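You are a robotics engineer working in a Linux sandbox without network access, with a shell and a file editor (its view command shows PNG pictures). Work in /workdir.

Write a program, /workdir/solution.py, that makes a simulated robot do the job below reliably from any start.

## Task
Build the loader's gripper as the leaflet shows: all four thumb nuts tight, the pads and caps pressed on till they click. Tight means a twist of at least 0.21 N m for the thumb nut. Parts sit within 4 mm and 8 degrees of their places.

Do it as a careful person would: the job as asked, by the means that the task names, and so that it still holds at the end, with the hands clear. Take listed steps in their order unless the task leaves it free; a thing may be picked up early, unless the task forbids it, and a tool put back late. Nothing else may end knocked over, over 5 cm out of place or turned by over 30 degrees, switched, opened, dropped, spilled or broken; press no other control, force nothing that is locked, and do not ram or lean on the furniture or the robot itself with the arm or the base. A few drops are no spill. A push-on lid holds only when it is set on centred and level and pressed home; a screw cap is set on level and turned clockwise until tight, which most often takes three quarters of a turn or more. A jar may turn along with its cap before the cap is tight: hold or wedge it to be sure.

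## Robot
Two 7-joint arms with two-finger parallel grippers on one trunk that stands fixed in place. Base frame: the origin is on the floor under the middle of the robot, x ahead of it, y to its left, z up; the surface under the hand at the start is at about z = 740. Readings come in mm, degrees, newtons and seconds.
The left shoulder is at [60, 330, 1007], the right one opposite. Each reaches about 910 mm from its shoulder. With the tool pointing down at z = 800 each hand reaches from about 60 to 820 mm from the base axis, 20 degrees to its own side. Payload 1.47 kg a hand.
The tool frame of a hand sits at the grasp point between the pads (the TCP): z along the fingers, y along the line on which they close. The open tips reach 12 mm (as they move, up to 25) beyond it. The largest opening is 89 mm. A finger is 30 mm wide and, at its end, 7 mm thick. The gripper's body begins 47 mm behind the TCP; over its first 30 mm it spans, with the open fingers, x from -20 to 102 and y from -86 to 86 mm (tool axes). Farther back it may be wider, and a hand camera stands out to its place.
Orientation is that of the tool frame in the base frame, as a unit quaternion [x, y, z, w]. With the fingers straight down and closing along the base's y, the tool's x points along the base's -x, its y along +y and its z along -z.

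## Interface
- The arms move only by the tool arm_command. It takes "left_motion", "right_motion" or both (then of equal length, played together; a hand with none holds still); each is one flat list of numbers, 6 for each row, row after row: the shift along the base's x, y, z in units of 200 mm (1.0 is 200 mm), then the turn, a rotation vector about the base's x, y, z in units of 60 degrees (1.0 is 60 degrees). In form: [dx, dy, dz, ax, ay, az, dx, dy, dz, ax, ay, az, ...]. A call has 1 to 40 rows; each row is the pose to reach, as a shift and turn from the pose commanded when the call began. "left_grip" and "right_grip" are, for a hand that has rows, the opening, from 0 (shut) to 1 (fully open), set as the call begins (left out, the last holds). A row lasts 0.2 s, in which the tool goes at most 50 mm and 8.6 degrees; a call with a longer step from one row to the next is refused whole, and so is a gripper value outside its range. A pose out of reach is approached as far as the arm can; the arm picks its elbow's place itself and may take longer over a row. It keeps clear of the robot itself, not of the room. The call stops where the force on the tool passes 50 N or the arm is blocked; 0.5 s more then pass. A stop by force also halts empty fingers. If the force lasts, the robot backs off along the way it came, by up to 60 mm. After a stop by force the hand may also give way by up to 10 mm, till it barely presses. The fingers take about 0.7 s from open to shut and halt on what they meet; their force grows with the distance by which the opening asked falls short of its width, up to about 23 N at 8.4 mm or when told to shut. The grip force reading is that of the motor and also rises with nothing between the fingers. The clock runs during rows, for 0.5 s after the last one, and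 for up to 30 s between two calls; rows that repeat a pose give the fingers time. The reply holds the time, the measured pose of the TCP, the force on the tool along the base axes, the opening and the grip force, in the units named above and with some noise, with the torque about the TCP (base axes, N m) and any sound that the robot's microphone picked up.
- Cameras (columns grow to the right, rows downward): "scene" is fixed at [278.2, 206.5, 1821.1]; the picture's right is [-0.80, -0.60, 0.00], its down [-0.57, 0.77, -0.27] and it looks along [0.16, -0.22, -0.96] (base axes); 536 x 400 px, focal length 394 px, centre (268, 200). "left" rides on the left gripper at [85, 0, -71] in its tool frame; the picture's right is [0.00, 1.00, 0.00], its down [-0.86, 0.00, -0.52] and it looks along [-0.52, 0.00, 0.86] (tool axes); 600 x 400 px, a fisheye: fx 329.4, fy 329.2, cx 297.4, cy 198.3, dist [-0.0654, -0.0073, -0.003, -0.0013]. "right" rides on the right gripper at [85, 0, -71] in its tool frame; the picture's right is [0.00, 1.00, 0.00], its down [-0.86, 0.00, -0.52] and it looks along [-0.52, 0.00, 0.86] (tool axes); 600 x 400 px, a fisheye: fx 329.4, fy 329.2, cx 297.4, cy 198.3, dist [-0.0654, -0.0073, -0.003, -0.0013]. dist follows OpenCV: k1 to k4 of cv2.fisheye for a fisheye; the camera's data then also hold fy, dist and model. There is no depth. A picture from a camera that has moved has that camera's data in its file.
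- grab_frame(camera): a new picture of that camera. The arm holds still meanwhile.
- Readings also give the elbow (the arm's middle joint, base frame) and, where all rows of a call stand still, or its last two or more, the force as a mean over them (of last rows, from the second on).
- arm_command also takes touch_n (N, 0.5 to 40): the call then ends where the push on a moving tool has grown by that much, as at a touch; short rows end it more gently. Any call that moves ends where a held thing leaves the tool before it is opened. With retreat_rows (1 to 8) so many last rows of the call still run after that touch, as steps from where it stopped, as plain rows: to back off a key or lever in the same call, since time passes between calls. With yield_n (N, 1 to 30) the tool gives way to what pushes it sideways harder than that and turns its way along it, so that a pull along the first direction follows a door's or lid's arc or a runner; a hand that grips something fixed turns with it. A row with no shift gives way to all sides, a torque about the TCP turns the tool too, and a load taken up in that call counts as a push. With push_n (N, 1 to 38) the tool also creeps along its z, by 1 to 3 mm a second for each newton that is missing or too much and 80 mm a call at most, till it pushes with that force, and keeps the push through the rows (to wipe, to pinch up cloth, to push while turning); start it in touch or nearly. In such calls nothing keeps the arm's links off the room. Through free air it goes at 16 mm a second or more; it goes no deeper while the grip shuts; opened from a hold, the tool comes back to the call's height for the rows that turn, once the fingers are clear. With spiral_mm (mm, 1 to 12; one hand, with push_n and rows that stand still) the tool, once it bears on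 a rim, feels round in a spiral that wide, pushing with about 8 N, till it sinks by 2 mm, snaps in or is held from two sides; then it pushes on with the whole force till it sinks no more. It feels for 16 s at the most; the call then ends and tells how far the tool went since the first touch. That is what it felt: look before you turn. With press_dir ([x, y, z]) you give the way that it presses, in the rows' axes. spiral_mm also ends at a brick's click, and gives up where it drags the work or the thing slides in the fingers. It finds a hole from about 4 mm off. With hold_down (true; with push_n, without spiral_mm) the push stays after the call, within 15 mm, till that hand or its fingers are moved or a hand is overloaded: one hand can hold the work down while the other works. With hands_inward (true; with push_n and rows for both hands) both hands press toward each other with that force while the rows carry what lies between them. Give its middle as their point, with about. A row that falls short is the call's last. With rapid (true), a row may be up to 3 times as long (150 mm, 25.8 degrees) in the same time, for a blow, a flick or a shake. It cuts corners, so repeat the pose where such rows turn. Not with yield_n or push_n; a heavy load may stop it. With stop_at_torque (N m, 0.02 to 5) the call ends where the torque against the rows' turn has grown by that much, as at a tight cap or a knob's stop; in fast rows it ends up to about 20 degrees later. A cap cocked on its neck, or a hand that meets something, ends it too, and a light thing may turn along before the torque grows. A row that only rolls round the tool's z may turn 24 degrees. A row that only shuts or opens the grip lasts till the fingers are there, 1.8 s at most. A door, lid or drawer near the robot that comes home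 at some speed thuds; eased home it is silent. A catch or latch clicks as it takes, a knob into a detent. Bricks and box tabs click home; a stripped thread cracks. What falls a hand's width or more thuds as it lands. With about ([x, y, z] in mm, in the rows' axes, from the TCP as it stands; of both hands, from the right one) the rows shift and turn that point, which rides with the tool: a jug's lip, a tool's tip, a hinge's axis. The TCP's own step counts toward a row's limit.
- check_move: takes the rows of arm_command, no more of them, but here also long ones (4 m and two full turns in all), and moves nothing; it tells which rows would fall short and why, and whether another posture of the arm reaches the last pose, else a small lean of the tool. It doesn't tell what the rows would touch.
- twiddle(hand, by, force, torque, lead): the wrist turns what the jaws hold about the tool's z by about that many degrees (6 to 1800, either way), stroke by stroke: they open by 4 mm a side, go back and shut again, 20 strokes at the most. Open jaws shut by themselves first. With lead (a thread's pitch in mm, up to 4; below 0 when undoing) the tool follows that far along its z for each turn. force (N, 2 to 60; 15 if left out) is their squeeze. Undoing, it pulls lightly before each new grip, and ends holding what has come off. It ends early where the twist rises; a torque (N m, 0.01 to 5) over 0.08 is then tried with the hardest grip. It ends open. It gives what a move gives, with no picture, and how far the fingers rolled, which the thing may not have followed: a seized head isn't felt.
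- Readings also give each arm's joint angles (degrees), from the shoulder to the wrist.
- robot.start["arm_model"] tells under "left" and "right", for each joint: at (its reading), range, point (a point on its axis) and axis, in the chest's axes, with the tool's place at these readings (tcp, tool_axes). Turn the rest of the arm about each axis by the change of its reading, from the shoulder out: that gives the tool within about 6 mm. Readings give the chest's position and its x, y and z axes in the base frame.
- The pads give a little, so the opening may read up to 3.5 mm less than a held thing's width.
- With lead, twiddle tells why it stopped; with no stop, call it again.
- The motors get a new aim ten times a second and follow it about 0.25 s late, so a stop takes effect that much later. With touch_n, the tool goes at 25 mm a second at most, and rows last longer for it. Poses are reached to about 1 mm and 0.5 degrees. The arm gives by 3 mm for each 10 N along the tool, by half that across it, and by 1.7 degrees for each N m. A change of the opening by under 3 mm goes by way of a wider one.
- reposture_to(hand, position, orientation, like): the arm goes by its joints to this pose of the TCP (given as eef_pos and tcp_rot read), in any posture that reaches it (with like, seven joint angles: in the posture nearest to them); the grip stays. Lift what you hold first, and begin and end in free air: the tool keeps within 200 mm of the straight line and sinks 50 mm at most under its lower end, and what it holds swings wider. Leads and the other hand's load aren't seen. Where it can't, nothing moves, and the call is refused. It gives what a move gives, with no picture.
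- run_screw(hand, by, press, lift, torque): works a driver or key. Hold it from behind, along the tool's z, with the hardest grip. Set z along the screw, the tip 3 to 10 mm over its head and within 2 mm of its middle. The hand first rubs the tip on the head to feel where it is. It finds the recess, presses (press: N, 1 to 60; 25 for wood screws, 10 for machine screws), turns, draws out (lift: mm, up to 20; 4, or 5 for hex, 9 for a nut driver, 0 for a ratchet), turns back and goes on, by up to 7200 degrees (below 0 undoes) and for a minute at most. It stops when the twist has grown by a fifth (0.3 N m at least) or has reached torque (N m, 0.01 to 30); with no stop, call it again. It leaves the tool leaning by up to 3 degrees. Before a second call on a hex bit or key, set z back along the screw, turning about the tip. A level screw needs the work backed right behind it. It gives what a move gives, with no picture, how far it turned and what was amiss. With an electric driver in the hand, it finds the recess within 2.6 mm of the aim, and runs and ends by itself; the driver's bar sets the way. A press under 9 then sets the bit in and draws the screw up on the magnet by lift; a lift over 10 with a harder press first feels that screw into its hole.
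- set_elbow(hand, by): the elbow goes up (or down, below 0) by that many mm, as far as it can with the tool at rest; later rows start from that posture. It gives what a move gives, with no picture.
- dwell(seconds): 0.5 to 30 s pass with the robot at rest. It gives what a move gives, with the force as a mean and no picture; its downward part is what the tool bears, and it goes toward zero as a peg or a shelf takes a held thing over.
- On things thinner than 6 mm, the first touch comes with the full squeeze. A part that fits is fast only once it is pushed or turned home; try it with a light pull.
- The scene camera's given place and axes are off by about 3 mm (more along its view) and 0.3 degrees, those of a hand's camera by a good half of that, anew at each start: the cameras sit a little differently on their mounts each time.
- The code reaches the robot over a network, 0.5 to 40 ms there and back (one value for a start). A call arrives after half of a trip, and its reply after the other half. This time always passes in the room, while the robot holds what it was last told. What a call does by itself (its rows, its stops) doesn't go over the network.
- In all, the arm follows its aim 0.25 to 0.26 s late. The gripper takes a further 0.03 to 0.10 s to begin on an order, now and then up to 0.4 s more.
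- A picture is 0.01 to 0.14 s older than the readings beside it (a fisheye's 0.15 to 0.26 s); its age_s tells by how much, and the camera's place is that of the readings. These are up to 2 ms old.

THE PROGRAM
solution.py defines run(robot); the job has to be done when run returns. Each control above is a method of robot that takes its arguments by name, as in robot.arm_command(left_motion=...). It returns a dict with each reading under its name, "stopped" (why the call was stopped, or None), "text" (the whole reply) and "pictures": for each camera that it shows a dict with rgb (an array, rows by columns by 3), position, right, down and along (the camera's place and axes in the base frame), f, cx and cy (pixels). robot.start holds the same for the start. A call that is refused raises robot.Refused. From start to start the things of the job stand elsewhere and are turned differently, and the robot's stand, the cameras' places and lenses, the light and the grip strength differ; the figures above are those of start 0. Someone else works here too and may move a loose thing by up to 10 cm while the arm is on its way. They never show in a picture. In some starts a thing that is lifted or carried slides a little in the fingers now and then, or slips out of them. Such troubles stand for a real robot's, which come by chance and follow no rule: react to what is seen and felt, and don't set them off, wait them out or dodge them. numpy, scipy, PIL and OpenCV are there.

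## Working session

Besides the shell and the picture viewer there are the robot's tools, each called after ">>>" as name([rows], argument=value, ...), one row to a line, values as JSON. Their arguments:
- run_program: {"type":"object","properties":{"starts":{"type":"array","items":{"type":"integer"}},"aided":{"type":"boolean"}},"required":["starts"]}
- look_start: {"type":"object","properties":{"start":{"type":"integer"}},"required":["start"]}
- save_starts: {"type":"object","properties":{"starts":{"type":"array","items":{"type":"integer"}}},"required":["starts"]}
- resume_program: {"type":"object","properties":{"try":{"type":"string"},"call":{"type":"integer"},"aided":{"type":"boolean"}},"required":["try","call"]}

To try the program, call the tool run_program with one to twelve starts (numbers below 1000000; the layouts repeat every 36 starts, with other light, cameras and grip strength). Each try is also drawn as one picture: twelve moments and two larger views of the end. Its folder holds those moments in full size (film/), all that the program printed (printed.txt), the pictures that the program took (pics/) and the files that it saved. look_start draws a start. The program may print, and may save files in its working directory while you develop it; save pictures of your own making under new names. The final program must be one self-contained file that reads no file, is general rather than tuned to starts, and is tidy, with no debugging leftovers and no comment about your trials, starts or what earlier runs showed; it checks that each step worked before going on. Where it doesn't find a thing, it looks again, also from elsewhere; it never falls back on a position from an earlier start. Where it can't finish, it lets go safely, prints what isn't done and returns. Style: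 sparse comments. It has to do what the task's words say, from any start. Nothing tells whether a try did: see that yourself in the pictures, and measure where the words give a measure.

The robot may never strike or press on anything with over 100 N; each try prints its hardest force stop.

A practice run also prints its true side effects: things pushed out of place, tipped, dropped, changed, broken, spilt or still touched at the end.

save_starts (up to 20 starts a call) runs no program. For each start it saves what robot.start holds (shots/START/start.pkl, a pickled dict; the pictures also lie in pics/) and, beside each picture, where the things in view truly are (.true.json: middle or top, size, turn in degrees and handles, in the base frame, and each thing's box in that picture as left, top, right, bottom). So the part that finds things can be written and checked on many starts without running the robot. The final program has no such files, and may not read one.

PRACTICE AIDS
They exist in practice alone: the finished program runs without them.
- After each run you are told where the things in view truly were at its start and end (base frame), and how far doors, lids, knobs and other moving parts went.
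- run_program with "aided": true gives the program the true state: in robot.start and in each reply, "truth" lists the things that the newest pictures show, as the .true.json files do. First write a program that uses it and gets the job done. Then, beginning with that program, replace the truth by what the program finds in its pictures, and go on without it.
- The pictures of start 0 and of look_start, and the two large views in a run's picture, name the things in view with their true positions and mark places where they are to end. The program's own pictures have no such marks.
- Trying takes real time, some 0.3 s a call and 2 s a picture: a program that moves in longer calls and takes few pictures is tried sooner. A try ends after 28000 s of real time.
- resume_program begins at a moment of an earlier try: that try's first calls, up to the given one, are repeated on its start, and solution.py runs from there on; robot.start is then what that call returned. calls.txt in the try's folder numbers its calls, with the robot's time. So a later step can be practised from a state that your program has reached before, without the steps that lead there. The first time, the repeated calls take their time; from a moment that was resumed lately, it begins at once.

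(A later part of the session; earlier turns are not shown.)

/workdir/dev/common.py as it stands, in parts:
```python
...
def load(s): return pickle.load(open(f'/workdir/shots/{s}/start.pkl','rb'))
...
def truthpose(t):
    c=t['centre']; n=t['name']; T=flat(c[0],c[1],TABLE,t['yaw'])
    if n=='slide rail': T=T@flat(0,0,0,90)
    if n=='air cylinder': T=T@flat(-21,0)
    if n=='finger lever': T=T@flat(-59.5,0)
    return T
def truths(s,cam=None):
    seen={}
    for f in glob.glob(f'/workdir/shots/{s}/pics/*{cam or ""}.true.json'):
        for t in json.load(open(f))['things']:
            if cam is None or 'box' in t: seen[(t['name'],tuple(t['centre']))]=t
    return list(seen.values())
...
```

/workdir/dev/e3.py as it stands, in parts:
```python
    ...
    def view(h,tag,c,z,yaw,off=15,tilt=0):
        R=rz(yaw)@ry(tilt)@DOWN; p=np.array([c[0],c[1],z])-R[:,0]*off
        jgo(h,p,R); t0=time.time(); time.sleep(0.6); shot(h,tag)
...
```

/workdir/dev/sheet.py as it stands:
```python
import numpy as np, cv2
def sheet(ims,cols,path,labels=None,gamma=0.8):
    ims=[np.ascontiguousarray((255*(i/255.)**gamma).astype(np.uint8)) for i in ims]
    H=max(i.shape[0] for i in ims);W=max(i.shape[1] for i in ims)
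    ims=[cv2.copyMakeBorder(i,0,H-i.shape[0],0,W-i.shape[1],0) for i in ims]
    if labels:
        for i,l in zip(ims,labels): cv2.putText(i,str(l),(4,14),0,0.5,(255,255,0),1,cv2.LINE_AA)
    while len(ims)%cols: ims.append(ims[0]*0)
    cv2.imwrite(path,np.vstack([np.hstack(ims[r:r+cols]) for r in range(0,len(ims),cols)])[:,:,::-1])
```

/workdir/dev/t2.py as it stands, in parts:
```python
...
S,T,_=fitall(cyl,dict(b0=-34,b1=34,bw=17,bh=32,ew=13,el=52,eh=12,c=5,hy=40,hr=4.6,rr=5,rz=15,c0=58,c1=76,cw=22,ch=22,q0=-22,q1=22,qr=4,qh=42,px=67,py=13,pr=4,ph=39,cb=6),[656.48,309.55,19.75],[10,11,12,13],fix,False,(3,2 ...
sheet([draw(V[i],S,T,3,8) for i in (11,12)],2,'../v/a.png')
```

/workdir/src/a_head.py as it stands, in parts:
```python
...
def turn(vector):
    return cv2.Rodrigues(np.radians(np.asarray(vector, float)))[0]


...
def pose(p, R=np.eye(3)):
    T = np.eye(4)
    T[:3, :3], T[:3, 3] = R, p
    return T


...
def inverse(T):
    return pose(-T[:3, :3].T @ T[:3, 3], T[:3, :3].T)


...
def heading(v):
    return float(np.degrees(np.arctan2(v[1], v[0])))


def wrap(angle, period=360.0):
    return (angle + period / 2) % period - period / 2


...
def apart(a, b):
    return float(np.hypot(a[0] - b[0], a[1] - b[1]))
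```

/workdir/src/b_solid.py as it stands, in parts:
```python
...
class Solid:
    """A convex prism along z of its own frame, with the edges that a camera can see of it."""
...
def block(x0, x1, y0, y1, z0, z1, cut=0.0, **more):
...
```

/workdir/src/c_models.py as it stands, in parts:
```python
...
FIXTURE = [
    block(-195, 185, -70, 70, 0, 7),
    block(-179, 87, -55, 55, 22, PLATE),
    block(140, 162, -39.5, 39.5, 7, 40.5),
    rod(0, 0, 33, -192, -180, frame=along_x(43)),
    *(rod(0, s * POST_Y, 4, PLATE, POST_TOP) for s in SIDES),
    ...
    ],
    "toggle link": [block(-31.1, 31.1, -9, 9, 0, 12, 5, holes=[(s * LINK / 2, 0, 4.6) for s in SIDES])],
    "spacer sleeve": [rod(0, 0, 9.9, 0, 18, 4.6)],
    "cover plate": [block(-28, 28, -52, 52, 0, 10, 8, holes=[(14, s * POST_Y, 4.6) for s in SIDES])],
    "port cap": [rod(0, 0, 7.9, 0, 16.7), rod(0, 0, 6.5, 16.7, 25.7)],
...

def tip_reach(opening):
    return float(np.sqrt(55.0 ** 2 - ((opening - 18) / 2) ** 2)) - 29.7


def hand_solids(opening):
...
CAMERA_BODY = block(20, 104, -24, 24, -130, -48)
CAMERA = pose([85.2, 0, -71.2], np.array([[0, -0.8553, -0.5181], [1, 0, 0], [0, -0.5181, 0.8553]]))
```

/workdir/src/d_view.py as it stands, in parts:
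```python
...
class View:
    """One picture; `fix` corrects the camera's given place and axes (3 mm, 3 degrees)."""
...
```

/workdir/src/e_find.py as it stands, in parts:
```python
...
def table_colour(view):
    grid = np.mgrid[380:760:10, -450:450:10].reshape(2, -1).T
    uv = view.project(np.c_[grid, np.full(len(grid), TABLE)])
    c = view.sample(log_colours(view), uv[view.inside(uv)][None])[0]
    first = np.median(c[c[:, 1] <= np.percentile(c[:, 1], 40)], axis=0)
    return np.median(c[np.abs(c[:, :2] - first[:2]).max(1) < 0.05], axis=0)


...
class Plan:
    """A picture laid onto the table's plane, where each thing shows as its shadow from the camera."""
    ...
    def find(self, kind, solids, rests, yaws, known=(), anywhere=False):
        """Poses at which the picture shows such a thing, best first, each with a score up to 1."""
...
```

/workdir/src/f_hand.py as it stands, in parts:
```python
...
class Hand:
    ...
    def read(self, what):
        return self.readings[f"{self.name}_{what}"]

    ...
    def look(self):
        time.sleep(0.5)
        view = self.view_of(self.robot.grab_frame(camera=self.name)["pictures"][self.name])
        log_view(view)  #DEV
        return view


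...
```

View /workdir/v/a.png

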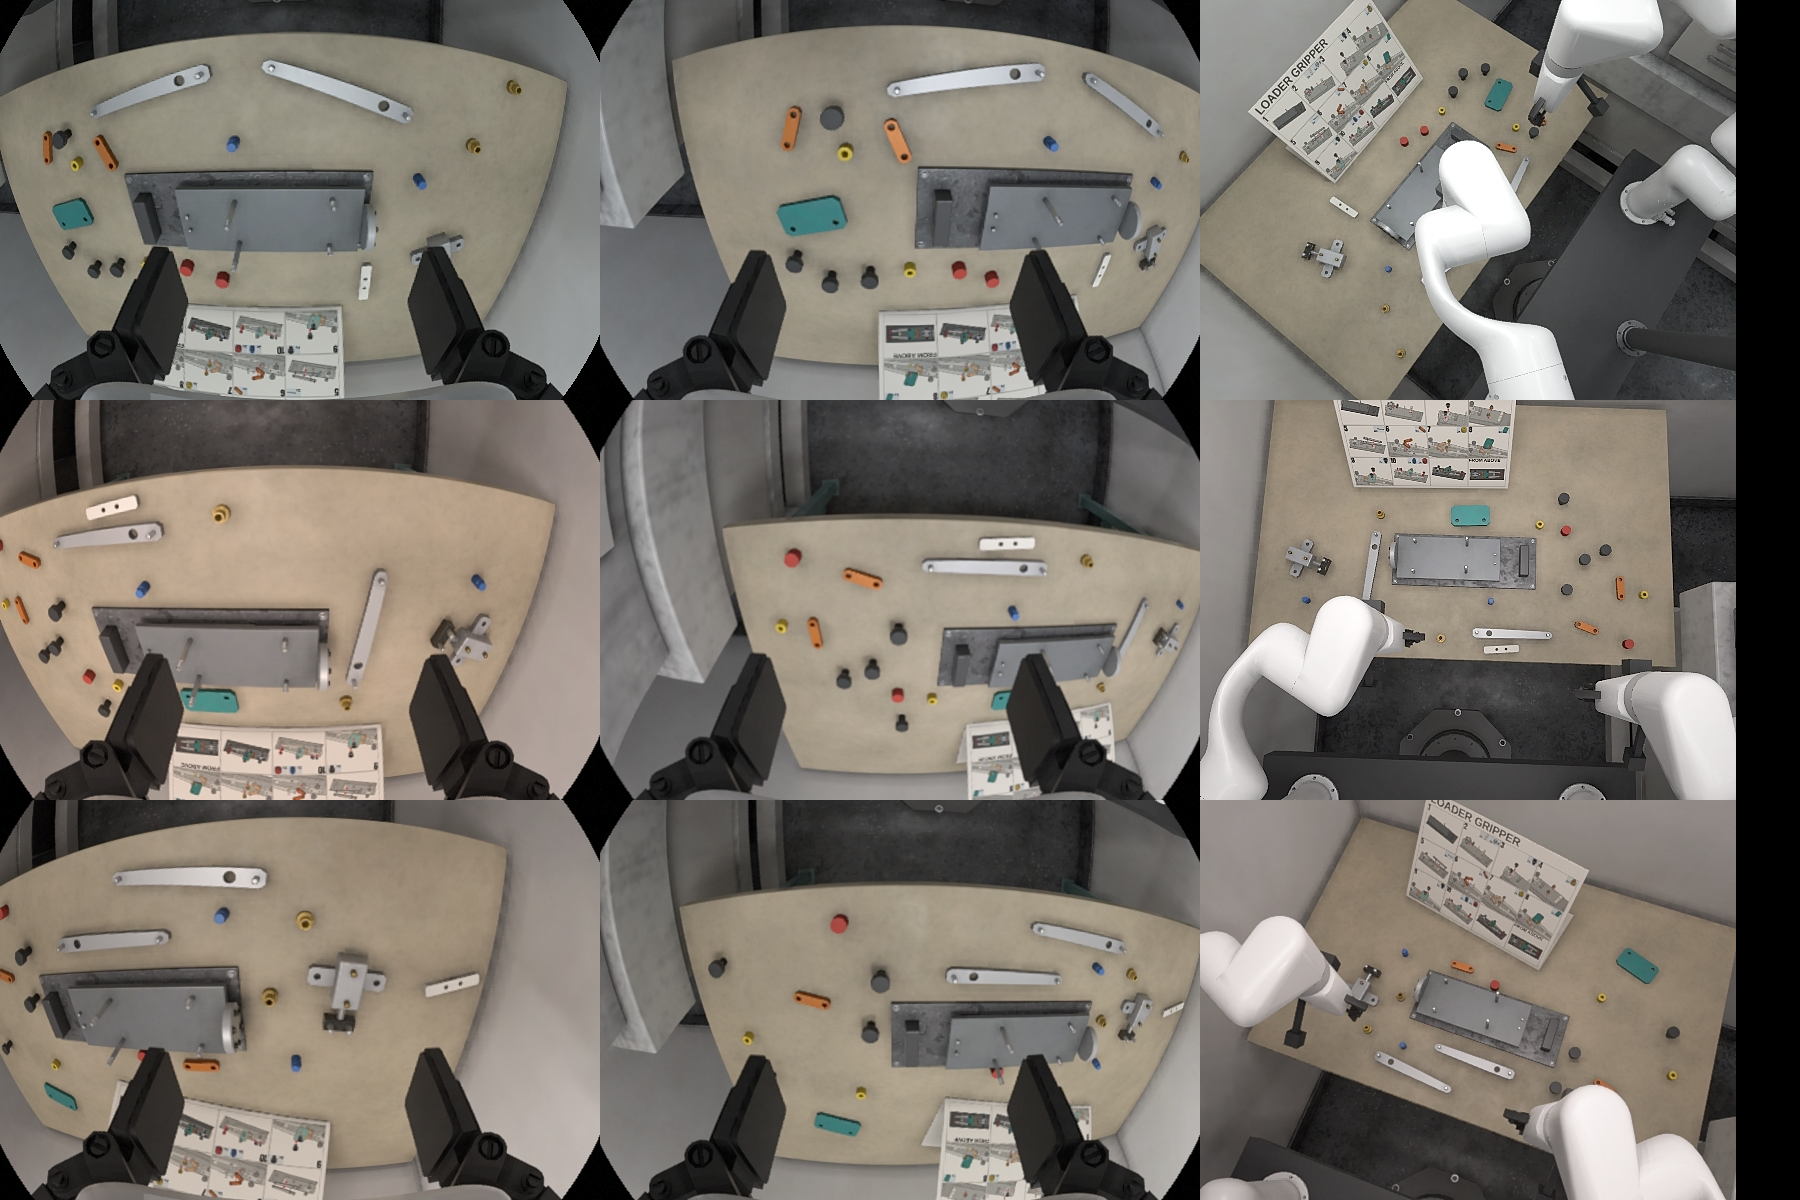

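```bash
cd /workdir/dev && cat > t.py <<'E'
from common import *
import time as tm
YAWS={'slide rail':range(0,180,8),'air cylinder':range(0,360,10),'finger lever':range(0,360,5),'toggle link':range(0,180,10),'cover plate':range(0,360,8)}
def views_of(d):
    out=[]
    for c in ('left','right','scene'):
        v=View(d['pictures'][c],np.zeros(6)); v.name=c
        if c!='scene': v.covers=[(hand_solids(88.5),v.given@inverse(CAMERA))]
        out.append(v)
    return out
for s in map(int,sys.argv[1:]):
    d=load(s); V=views_of(d); t0=tm.time()
    P=[Plan(v,table_colour(v),(150,-700),(1150,700),2.0) for v in V]
    c=[h for p in P for h in p.find('fixture',FIXTURE,[np.eye(4)],[[-90]],anywhere=True)[:1]]
    F,sup=max((fit(V,FIXTURE,T,ON_TABLE) for _,T in c),key=lambda h:h[1])
    print('start',s,F[:2,3].round(1),round(sup,2),round(tm.time()-t0,1))
    TR=truths(s)
    for k,sol in SHAPES.items():
        t0=tm.time(); row=[]
        for p in P:
            for sc,T in p.find(k,sol,[np.eye(4)],[YAWS.get(k,[0])],[(FIXTURE,F)]):
                T2,sup=fit([p.view],sol,T,ON_TABLE if k in YAWS else (20,20,0,0,0,0))
                e=[(apart(T2[:2,3],truthpose(t)[:2,3]),abs(wrap(heading(T2[:,0])-heading(truthpose(t)[:,0]),180 if k in('slide rail','toggle link') else 360))) for t in TR if t['name']==k]
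                e=min(e) if e else (99,0)
                row.append(f"{p.view.name[0]}{sc:.2f}/{sup:.2f}:"+(f"{e[0]:.0f}"+(f"a{e[1]:.0f}" if k in YAWS else '') if e[0]<15 else f"X({T2[0,3]:.0f},{T2[1,3]:.0f})"))
        print('  ',k[:12],f'{tm.time()-t0:.1f}s',' '.join(row))
E
python3 t.py 0 14 19 5
```

```text
start 0 [574.8 -24.6] 0.56 2.7
   slide rail 2.2s l0.85/0.52:X(371,67) l0.81/0.88:4a0 l0.81/0.49:X(388,-198) l0.76/0.31:X(381,98) l0.75/0.52:X(388,-197) l0.74/0.52:X(388,-197) l0.72/0.48:X(403,170) l0.47/0.41:X(637,314) r0.85/0.58:X(372,71) r0.82/0.44:X(390,-202) r0.81/0.44:X(390,-202) r0.81/0.44:X(390,-202) r0.76/0.96:1a1 r0.73/0.50:X(380,93) r0.60/0.48:X(408,172) r0.55/0.52:X(643,330) r0.43/0.50:X(672,305) r0.43/0.50:X(672,305) s0.87/0.94:6a0 s0.49/0.41:X(426,-446) s0.49/0.41:X(426,-446) s0.49/0.41:X(426,-446) s0.46/0.46:X(643,333) s0.44/0.46:X(661,288) s0.44/0.46:X(661,288)
   air cylinder 8.1s l0.38/0.15:X(405,162) l0.37/0.16:X(405,162) l0.37/0.16:X(405,162) l0.37/0.24:X(374,-123) l0.37/0.22:X(375,-122) l0.37/0.23:X(373,-122) l0.37/0.47:2a179 r0.79/0.78:0a0 r0.40/0.27:X(392,130) r0.38/0.14:X(371,-101) r0.36/0.24:X(380,95) r0.36/0.15:X(387,-199) s0.87/0.93:7a0 s0.46/0.41:X(455,-423) s0.46/0.41:X(455,-423) s0.46/0.41:X(455,-423) s0.36/0.23:X(378,209) s0.36/0.23:X(378,209) s0.36/0.23:X(378,209)
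   thumb nut 0.7s l0.75/0.96:X(661,-400) l0.74/0.96:X(692,-279) l0.71/0.95:5 l0.63/0.94:X(425,-314) r0.82/0.91:X(425,-317) r0.78/0.94:2 r0.78/0.95:X(664,-406) r0.75/0.92:X(695,-284) r0.36/0.53:X(711,331) r0.36/0.53:X(711,331) r0.36/0.46:X(704,309) s0.70/0.90:X(425,-311) s0.68/0.89:X(696,-278) s0.65/0.92:X(665,-400) s0.65/0.90:4 s0.59/0.70:X(446,-346) s0.59/0.70:X(446,-346) s0.59/0.70:X(446,-346) s0.46/0.38:X(538,-486) s0.46/0.38:X(538,-486) s0.46/0.38:X(538,-486) s0.39/0.56:X(709,336)
   flanged bush 0.2s l0.86/0.75:2 l0.83/0.75:2 r0.83/0.86:0 s0.79/0.62:5 s0.75/0.73:4
   finger lever 11.9s l0.97/0.88:1a0 l0.92/0.66:2a0 l0.50/0.60:X(839,140) l0.50/0.52:X(830,139) l0.50/0.52:X(830,139) l0.44/0.49:X(604,171) r0.95/0.80:1a0 r0.91/0.93:1a1 r0.44/0.48:X(824,-232) r0.43/0.48:X(819,-56) r0.42/0.50:X(848,-265) r0.35/0.45:X(653,317) r0.35/0.38:X(611,165) s0.49/0.30:X(373,-112) s0.49/0.30:X(373,-112) s0.49/0.30:X(373,-112) s0.49/0.65:X(942,143) s0.49/0.65:X(942,143) s0.49/0.65:X(942,143) s0.41/0.57:X(729,185) s0.38/0.48:X(426,-442) s0.38/0.60:X(656,324) s0.37/0.42:X(661,308) s0.37/0.42:X(661,308)
   toggle link 0.4s l0.91/0.87:3a0 l0.80/0.85:3a1 r0.90/0.99:1a0 r0.89/0.96:1a0 s0.91/0.84:5a1
   spacer sleev 0.2s l0.95/0.99:2 r0.96/0.94:2 r0.95/0.92:1 s1.00/0.95:4 s0.95/0.95:4
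   cover plate 0.7s l0.88/0.77:4a180 r0.91/0.79:2a180 s0.85/0.77:4a180
   port cap 0.2s l0.73/0.79:2 l0.72/0.90:2 r0.68/0.89:1 r0.58/0.91:0 s0.45/0.83:6
   jaw pad 0.2s l0.85/0.96:4 l0.75/0.98:3 r0.85/0.92:2 r0.85/0.97:1 s0.81/0.97:4 s0.80/0.99:5
start 14 [676.8 -27. ] 0.66 2.6
   slide rail 3.1s l0.86/0.92:4a0 l0.84/0.37:X(487,-201) l0.83/0.45:X(595,231) l0.79/0.35:X(488,-101) l0.75/0.30:X(707,220) l0.75/0.30:X(707,220) l0.42/0.34:X(672,434) l0.42/0.34:X(672,434) l0.42/0.34:X(672,434) r0.87/0.90:2a0 r0.85/0.46:X(487,-206) r0.78/0.55:X(489,-92) r0.77/0.55:X(598,228) r0.77/0.55:X(598,228) r0.77/0.55:X(598,228) r0.59/0.63:X(888,246) r0.53/0.67:X(888,247) r0.51/0.59:X(698,426) r0.51/0.59:X(698,426) r0.51/0.59:X(698,426) r0.50/0.56:X(1015,-122) r0.50/0.56:X(1015,-122) r0.50/0.56:X(1015,-122) r0.45/0.57:X(908,301) s0.99/1.00:3a0 s0.76/0.61:X(488,-198) s0.70/0.51:X(699,225) s0.70/0.51:X(699,225) s0.70/0.51:X(699,225) s0.60/0.59:X(485,-91) s0.60/0.59:X(485,-91) s0.48/0.40:X(661,441) s0.47/0.40:X(661,441) s0.47/0.40:X(661,441)
   air cylinder 9.3s l0.74/0.84:2a0 l0.41/0.23:X(485,-90) l0.40/0.22:X(485,-90) l0.40/0.22:X(485,-90) l0.35/0.28:X(658,221) l0.35/0.25:X(659,222) l0.35/0.25:X(659,222) r0.81/0.82:5a0 r0.43/0.30:X(470,-133) r0.43/0.30:X(470,-133) r0.43/0.30:X(470,-133) r0.41/0.23:X(469,-96) r0.39/0.26:X(901,256) r0.36/0.34:X(912,-100) r0.36/0.34:X(912,-100) r0.35/0.33:X(911,-100) s0.87/0.88:4a0 s0.87/0.88:4a0 s0.87/0.88:4a0 s0.87/0.88:4a0 s0.42/0.38:X(488,-81) s0.41/0.39:X(488,-81) s0.41/0.39:X(488,-81)
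   thumb nut 0.8s l0.76/0.93:8 l0.69/0.96:X(604,-292) l0.61/0.83:X(713,-394) l0.55/0.92:X(854,-285) l0.44/0.45:X(628,342) r0.78/0.92:X(603,-288) r0.71/0.87:X(710,-389) r0.70/0.86:2 r0.65/0.90:X(847,-280) r0.42/0.27:X(383,-360) r0.42/0.27:X(383,-360) r0.42/0.27:X(383,-360) r0.35/0.56:X(639,322) s0.76/0.95:X(606,-285) s0.73/0.93:X(716,-385) s0.72/0.96:5 s0.68/0.91:X(853,-275) s0.60/0.82:X(468,95) s0.57/0.45:X(421,-484) s0.57/0.45:X(421,-484) s0.57/0.45:X(421,-484) s0.47/0.84:X(468,95) s0.47/0.52:X(641,347) s0.45/0.84:X(468,95)
   flanged bush 0.2s l0.86/0.64:5 l0.81/0.75:3 r0.80/0.63:2 r0.76/0.76:4 s0.77/0.69:4 s0.77/0.76:3
   finger lever 10.5s l0.92/0.88:3a0 l0.89/0.95:4a0 l0.53/0.56:X(924,286) l0.53/0.56:X(924,286) l0.53/0.56:X(924,286) r0.94/0.88:1a0 r0.65/0.57:5a1 r0.50/0.42:X(931,-117) r0.40/0.75:X(890,251) r0.37/0.24:X(483,-209) r0.36/0.36:X(918,-20) r0.36/0.36:X(918,-20) s0.95/0.97:3a0 s0.83/0.76:4a0 s0.48/0.43:X(895,39) s0.48/0.43:X(895,39) s0.48/0.43:X(895,39) s0.45/0.33:X(539,238) s0.45/0.33:X(539,238) s0.39/0.41:X(450,-120) s0.37/0.46:X(675,413) s0.37/0.47:X(660,418) s0.37/0.47:X(660,418)
   toggle link 0.5s l0.90/0.88:6a0 l0.85/0.89:7a0 r0.91/0.81:1a0 r0.87/0.80:2a0 s0.94/0.87:4a1 s0.93/0.82:5a1
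   spacer sleev 0.2s l0.71/0.92:8 l0.63/0.89:6 r0.94/0.92:1 r0.92/0.80:2 s0.97/1.00:5 s0.95/0.98:5
   cover plate 0.5s l0.66/0.97:5a0 s0.84/0.99:5a0
   port cap 0.2s l0.71/0.90:2 l0.68/0.86:4 r0.58/0.76:3 s0.57/0.85:4 s0.42/0.92:4
   jaw pad 0.2s l0.83/0.92:7 r0.84/0.79:0 r0.77/0.73:3 s0.87/0.99:4 s0.86/0.97:6
start 19 [626.   22.7] 0.65 2.6
   slide rail 3.3s l0.86/0.50:X(508,80) l0.86/0.50:X(508,80) l0.86/0.50:X(508,80) l0.82/0.45:X(425,107) l0.77/0.92:3a1 l0.71/0.31:X(432,164) l0.67/0.41:X(434,214) l0.46/0.28:X(558,344) l0.46/0.28:X(558,344) l0.45/0.29:X(556,352) r0.87/0.38:X(510,77) r0.82/0.50:X(427,106) r0.79/0.45:X(510,-28) r0.72/0.45:X(429,125) r0.71/0.33:X(437,215) r0.63/0.85:5a0 r0.51/0.36:X(928,-72) r0.51/0.36:X(928,-72) r0.51/0.36:X(928,-72) r0.49/0.56:X(564,353) r0.49/0.56:X(564,353) r0.49/0.56:X(564,353) r0.36/0.76:X(915,366) s0.79/0.57:X(516,78) s0.73/0.61:X(432,103) s0.73/0.62:X(432,103) s0.63/0.57:X(516,67) s0.63/0.57:X(516,67) s0.60/0.50:X(441,209) s0.46/0.34:X(519,419) s0.46/0.34:X(519,419) s0.46/0.34:X(519,419) s0.41/0.40:X(479,-428) s0.41/0.17:X(507,-356) s0.41/0.17:X(507,-356) s0.41/0.17:X(507,-356)
   air cylinder 8.4s l0.81/0.77:3a0 r0.78/0.78:3a0 r0.38/0.27:X(433,171) r0.38/0.27:X(433,171) r0.38/0.25:X(432,170) r0.35/0.27:X(923,-58) r0.35/0.27:X(923,-58) r0.35/0.27:X(923,-58) s0.57/0.72:8a0 s0.57/0.72:8a0 s0.57/0.72:8a0 s0.46/0.26:X(515,-23) s0.40/0.38:X(447,214) s0.40/0.39:X(447,214) s0.40/0.39:X(447,214) s0.38/0.35:X(415,-151) s0.38/0.35:X(415,-151) s0.38/0.35:X(415,-151) s0.38/0.31:X(520,75)
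   thumb nut 0.8s l0.74/0.96:X(506,-175) l0.67/0.95:X(601,-195) l0.50/0.87:X(731,-408) r0.88/0.86:X(509,-176) r0.78/0.93:5 r0.77/0.94:X(604,-196) r0.44/0.43:X(630,335) r0.43/0.40:X(630,335) r0.43/0.40:X(630,335) r0.39/0.29:X(448,-535) s0.81/0.89:X(514,-176) s0.70/0.91:X(610,-195) s0.61/0.89:X(740,-406) s0.59/0.42:X(419,-99) s0.59/0.42:X(419,-99) s0.59/0.42:X(419,-99) s0.59/0.43:X(406,448) s0.59/0.43:X(406,448) s0.59/0.43:X(406,448) s0.50/0.55:X(529,340) s0.50/0.55:X(529,340) s0.50/0.55:X(522,343)
   flanged bush 0.2s l0.85/0.80:1 l0.80/0.69:2 r0.81/0.75:3 r0.80/0.74:2 s0.81/0.70:8 s0.70/0.66:6
   finger lever 10.4s l0.94/0.75:2a0 l0.87/0.90:2a0 l0.41/0.55:X(916,346) l0.41/0.55:X(916,346) l0.41/0.54:X(911,346) l0.41/0.45:X(569,351) l0.37/0.23:X(572,338) l0.37/0.23:X(572,338) r0.94/0.90:2a0 r0.91/0.91:2a0 r0.51/0.37:X(828,-46) r0.51/0.37:X(828,-46) r0.51/0.38:X(828,-46) r0.37/0.36:X(569,625) s0.98/0.87:10a0 s0.95/0.83:9a0 s0.49/0.47:X(816,-12) s0.48/0.61:X(920,350) s0.48/0.61:X(920,350) s0.42/0.36:X(514,-16) s0.42/0.36:X(514,-16) s0.42/0.36:X(514,-16)
   toggle link 0.4s l0.86/0.81:2a2 l0.56/0.91:2a1 r0.87/0.80:4a0 s0.91/0.72:8a0
   spacer sleev 0.2s l0.94/0.82:1 r0.98/0.84:5 r0.92/0.87:6 s0.96/1.00:10 s0.96/1.00:11
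   cover plate 0.8s l0.74/0.75:1a178 r0.84/0.78:5a179 s0.87/0.77:10a179
   port cap 0.3s l0.67/0.75:2 l0.67/0.80:3 r0.58/0.83:3 r0.45/0.82:2 s0.49/0.87:8 s0.42/0.86:10
   jaw pad 0.1s r0.87/0.99:3 s0.60/1.00:9
start 5 [623.1 -75.5] 0.66 2.4
   slide rail 3.0s l0.95/0.97:2a0 l0.85/0.43:X(435,12) l0.80/0.42:X(452,-313) l0.71/0.57:X(490,-217) l0.71/0.29:X(435,39) l0.71/0.29:X(435,39) l0.47/0.48:X(672,294) l0.47/0.48:X(672,294) l0.47/0.48:X(672,294) r0.83/0.47:X(455,-311) r0.82/0.46:X(436,17) r0.77/0.93:2a1 r0.74/0.40:X(461,-294) r0.74/0.46:X(493,-207) r0.70/0.58:X(439,122) r0.47/0.48:X(1026,384) r0.47/0.48:X(1026,384) r0.47/0.48:X(1026,384) r0.45/0.56:X(675,297) r0.43/0.46:X(704,305) r0.43/0.43:X(684,314) s0.96/0.96:5a0 s0.81/0.65:X(435,13) s0.79/0.57:X(451,-308) s0.79/0.57:X(451,-308) s0.78/0.58:X(451,-308) s0.68/0.65:X(435,23) s0.68/0.65:X(435,23) s0.49/0.59:X(673,298) s0.49/0.59:X(673,298) s0.49/0.59:X(673,298) s0.49/0.52:X(671,299) s0.49/0.52:X(671,299) s0.49/0.56:X(673,298)
   air cylinder 8.7s l0.77/0.83:3a1 l0.37/0.22:X(488,-203) l0.36/0.20:X(468,-236) l0.36/0.20:X(468,-236) l0.36/0.16:X(431,128) r0.71/0.67:4a2 r0.54/0.43:X(1006,337) r0.54/0.43:X(1006,337) r0.54/0.43:X(1006,337) r0.38/0.22:X(476,-248) r0.38/0.19:X(429,107) r0.38/0.19:X(429,107) r0.38/0.19:X(429,107) r0.35/0.23:X(462,-283) s0.84/0.90:6a1 s0.84/0.90:6a1 s0.84/0.90:6a1 s0.83/0.90:6a1 s0.45/0.41:X(489,-212) s0.44/0.40:X(488,-212) s0.44/0.40:X(488,-212) s0.42/0.26:X(437,114) s0.37/0.36:X(437,17)
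   thumb nut 0.6s l0.69/0.95:X(553,-372) l0.69/0.94:3 l0.64/0.93:X(680,-491) l0.40/0.94:X(607,-486) l0.35/0.41:X(653,371) r0.73/0.91:X(556,-372) r0.72/0.91:X(611,-484) r0.69/0.80:0 r0.67/0.86:X(684,-490) s0.73/0.91:X(553,-366) s0.72/0.90:X(680,-485) s0.69/0.95:6 s0.67/0.93:X(607,-478) s0.47/0.57:X(508,203) s0.46/0.60:X(508,203) s0.46/0.60:X(508,203) s0.43/0.61:X(662,370) s0.40/0.66:X(396,332) s0.40/0.66:X(396,332) s0.40/0.66:X(396,332)
   flanged bush 0.2s l0.83/0.84:2 l0.81/0.63:3 r0.63/0.73:2 r0.45/0.86:2 s0.80/0.71:5 s0.75/0.68:5
   finger lever 9.3s l0.98/0.78:2a0 l0.89/0.94:2a0 l0.46/0.55:X(903,257) l0.46/0.55:X(903,257) l0.46/0.55:X(903,257) l0.44/0.36:X(587,-99) r0.96/0.90:1a0 r0.94/0.91:1a0 r0.49/0.53:X(900,279) r0.49/0.53:X(900,279) r0.49/0.53:X(902,281) r0.35/0.36:X(457,23) s0.99/0.81:6a0 s0.98/0.93:6a0 s0.51/0.61:X(906,267) s0.51/0.61:X(906,267) s0.51/0.61:X(906,267) s0.44/0.32:X(587,-98) s0.40/0.41:5a180 s0.40/0.41:5a180 s0.40/0.41:5a180
   toggle link 0.4s l0.92/0.96:3a1 l0.89/0.89:3a0 r0.85/0.82:1a0 r0.72/0.73:2a2 s0.91/0.99:5a0 s0.47/0.51:10a2
   spacer sleev 0.2s l0.93/0.83:3 l0.86/0.74:5 r0.91/0.70:1 s0.97/1.00:6 s0.96/0.98:5
   cover plate 0.6s l0.82/0.97:3a0 r0.43/0.85:1a2 s0.88/0.95:6a0
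   port cap 0.1s l0.73/0.74:3 l0.71/0.72:2 s0.46/0.82:6
   jaw pad 0.1s l0.86/0.99:2 r0.83/0.82:0 r0.80/0.91:1 s0.89/1.00:6 s0.88/0.97:6
```

```bash
cd /workdir && python3 - <<'E'
import re
p='src/c_models.py'; s=open(p).read()
s=s.replace('''

def tip_reach''','''
# count, turn that maps it onto itself (0: round), width between the jaws, finger tips above its foot, grips (x, y, yaw)
Kind = namedtuple("Kind", "count period width tips grips")
ROUND = [(0, 0, yaw) for yaw in range(0, 360, 15)]
KIT = {
    "cover plate": Kind(1, 360, 56, 1.8, [(0, y, yaw) for y in (0, -20, 20) for yaw in (90, 270)]),
    "jaw pad": Kind(2, 0, 23.8, 5, ROUND),
    "port cap": Kind(2, 0, 15.8, 4, ROUND),
    "toggle link": Kind(2, 180, 18, 1.8, [(x, 0, yaw) for x in (0, -10, 10) for yaw in (0, 180)]),
    "spacer sleeve": Kind(2, 0, 19.8, 3, ROUND),
    "flanged bush": Kind(2, 0, 22, 1.8, ROUND),
    "finger lever": Kind(2, 360, 22.6, 1.8, [(x, 0, yaw) for x in (45, 30, 65, 85) for yaw in (0, 180)]),
    "air cylinder": Kind(1, 360, 34.4, 14, [(x, 0, yaw) for x in (10, -5) for yaw in (0, 180)]),
    "slide rail": Kind(1, 180, 18, 1.8, [(x, 0, yaw) for x in (0, -20, 20) for yaw in (0, 180)]),
    "thumb nut": Kind(4, 0, 28.2, 23, ROUND),
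}

LEAFLET = [Solid([(0, 0), (200, 0), (152, 253)], -215, 215, frame=pose([0, 0, 0], turn([90, 0, 0])), foot=True)]
WALLS = [block(-900, -560, -900, 900, -100, 900), block(575, 900, -900, 900, -100, 900)]
TABLE_TOP = block(-565, 545, -260, 460, -30, 0)


def tip_reach''')
s=s.replace("CAMERA = pose([85.2, 0, -71.2], np.array([[0, -0.8553, -0.5181], [1, 0, 0], [0, -0.5181, 0.8553]]))","CAMERA = pose([85, 0, -71.2], turn([0, 0, 90]) @ turn([-31.14, 0, 0]))")
open(p,'w').write(s)
p='src/a_head.py'; s=open(p).read()
s=s.replace("import time\n","import time\nfrom collections import namedtuple\n")
open(p,'w').write(s)
E
cd dev && cat > t.py <<'E'
from common import *
print(CAMERA.round(4))
def views_of(d):
    out=[]
    for c in ('left','right','scene'):
        v=View(d['pictures'][c],np.zeros(6)); v.name=c
        if c!='scene': v.covers=[(hand_solids(88.5),v.given@inverse(CAMERA))]
        out.append(v)
    return out
ims=[]
for s in map(int,sys.argv[1:]):
    d=load(s); V=views_of(d)
    P=[Plan(v,table_colour(v),(150,-700),(1350,700),4.0) for v in V]
    c=[h for p in P for h in p.find('fixture',FIXTURE,[np.eye(4)],[[-90]],anywhere=True)[:1]]
    F,sup=max((fit(V,FIXTURE,T,ON_TABLE) for _,T in c),key=lambda h:h[1])
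    row=[]
    for p in P:
        m=p.masks['leaflet']; row.append(np.dstack([m,p.masks['table'],~p.seen]).transpose(1,0,2)[::-1,::-1].astype(np.uint8)*255)
    ims+=row
sheet(ims,6,'../v/a.png')
E
python3 t.py 0 14 19 5 8 2
```

```text
[[  0.      -0.8559  -0.5171  85.    ]
 [  1.       0.       0.       0.    ]
 [  0.      -0.5171   0.8559 -71.2   ]
 [  0.       0.       0.       1.    ]]
```

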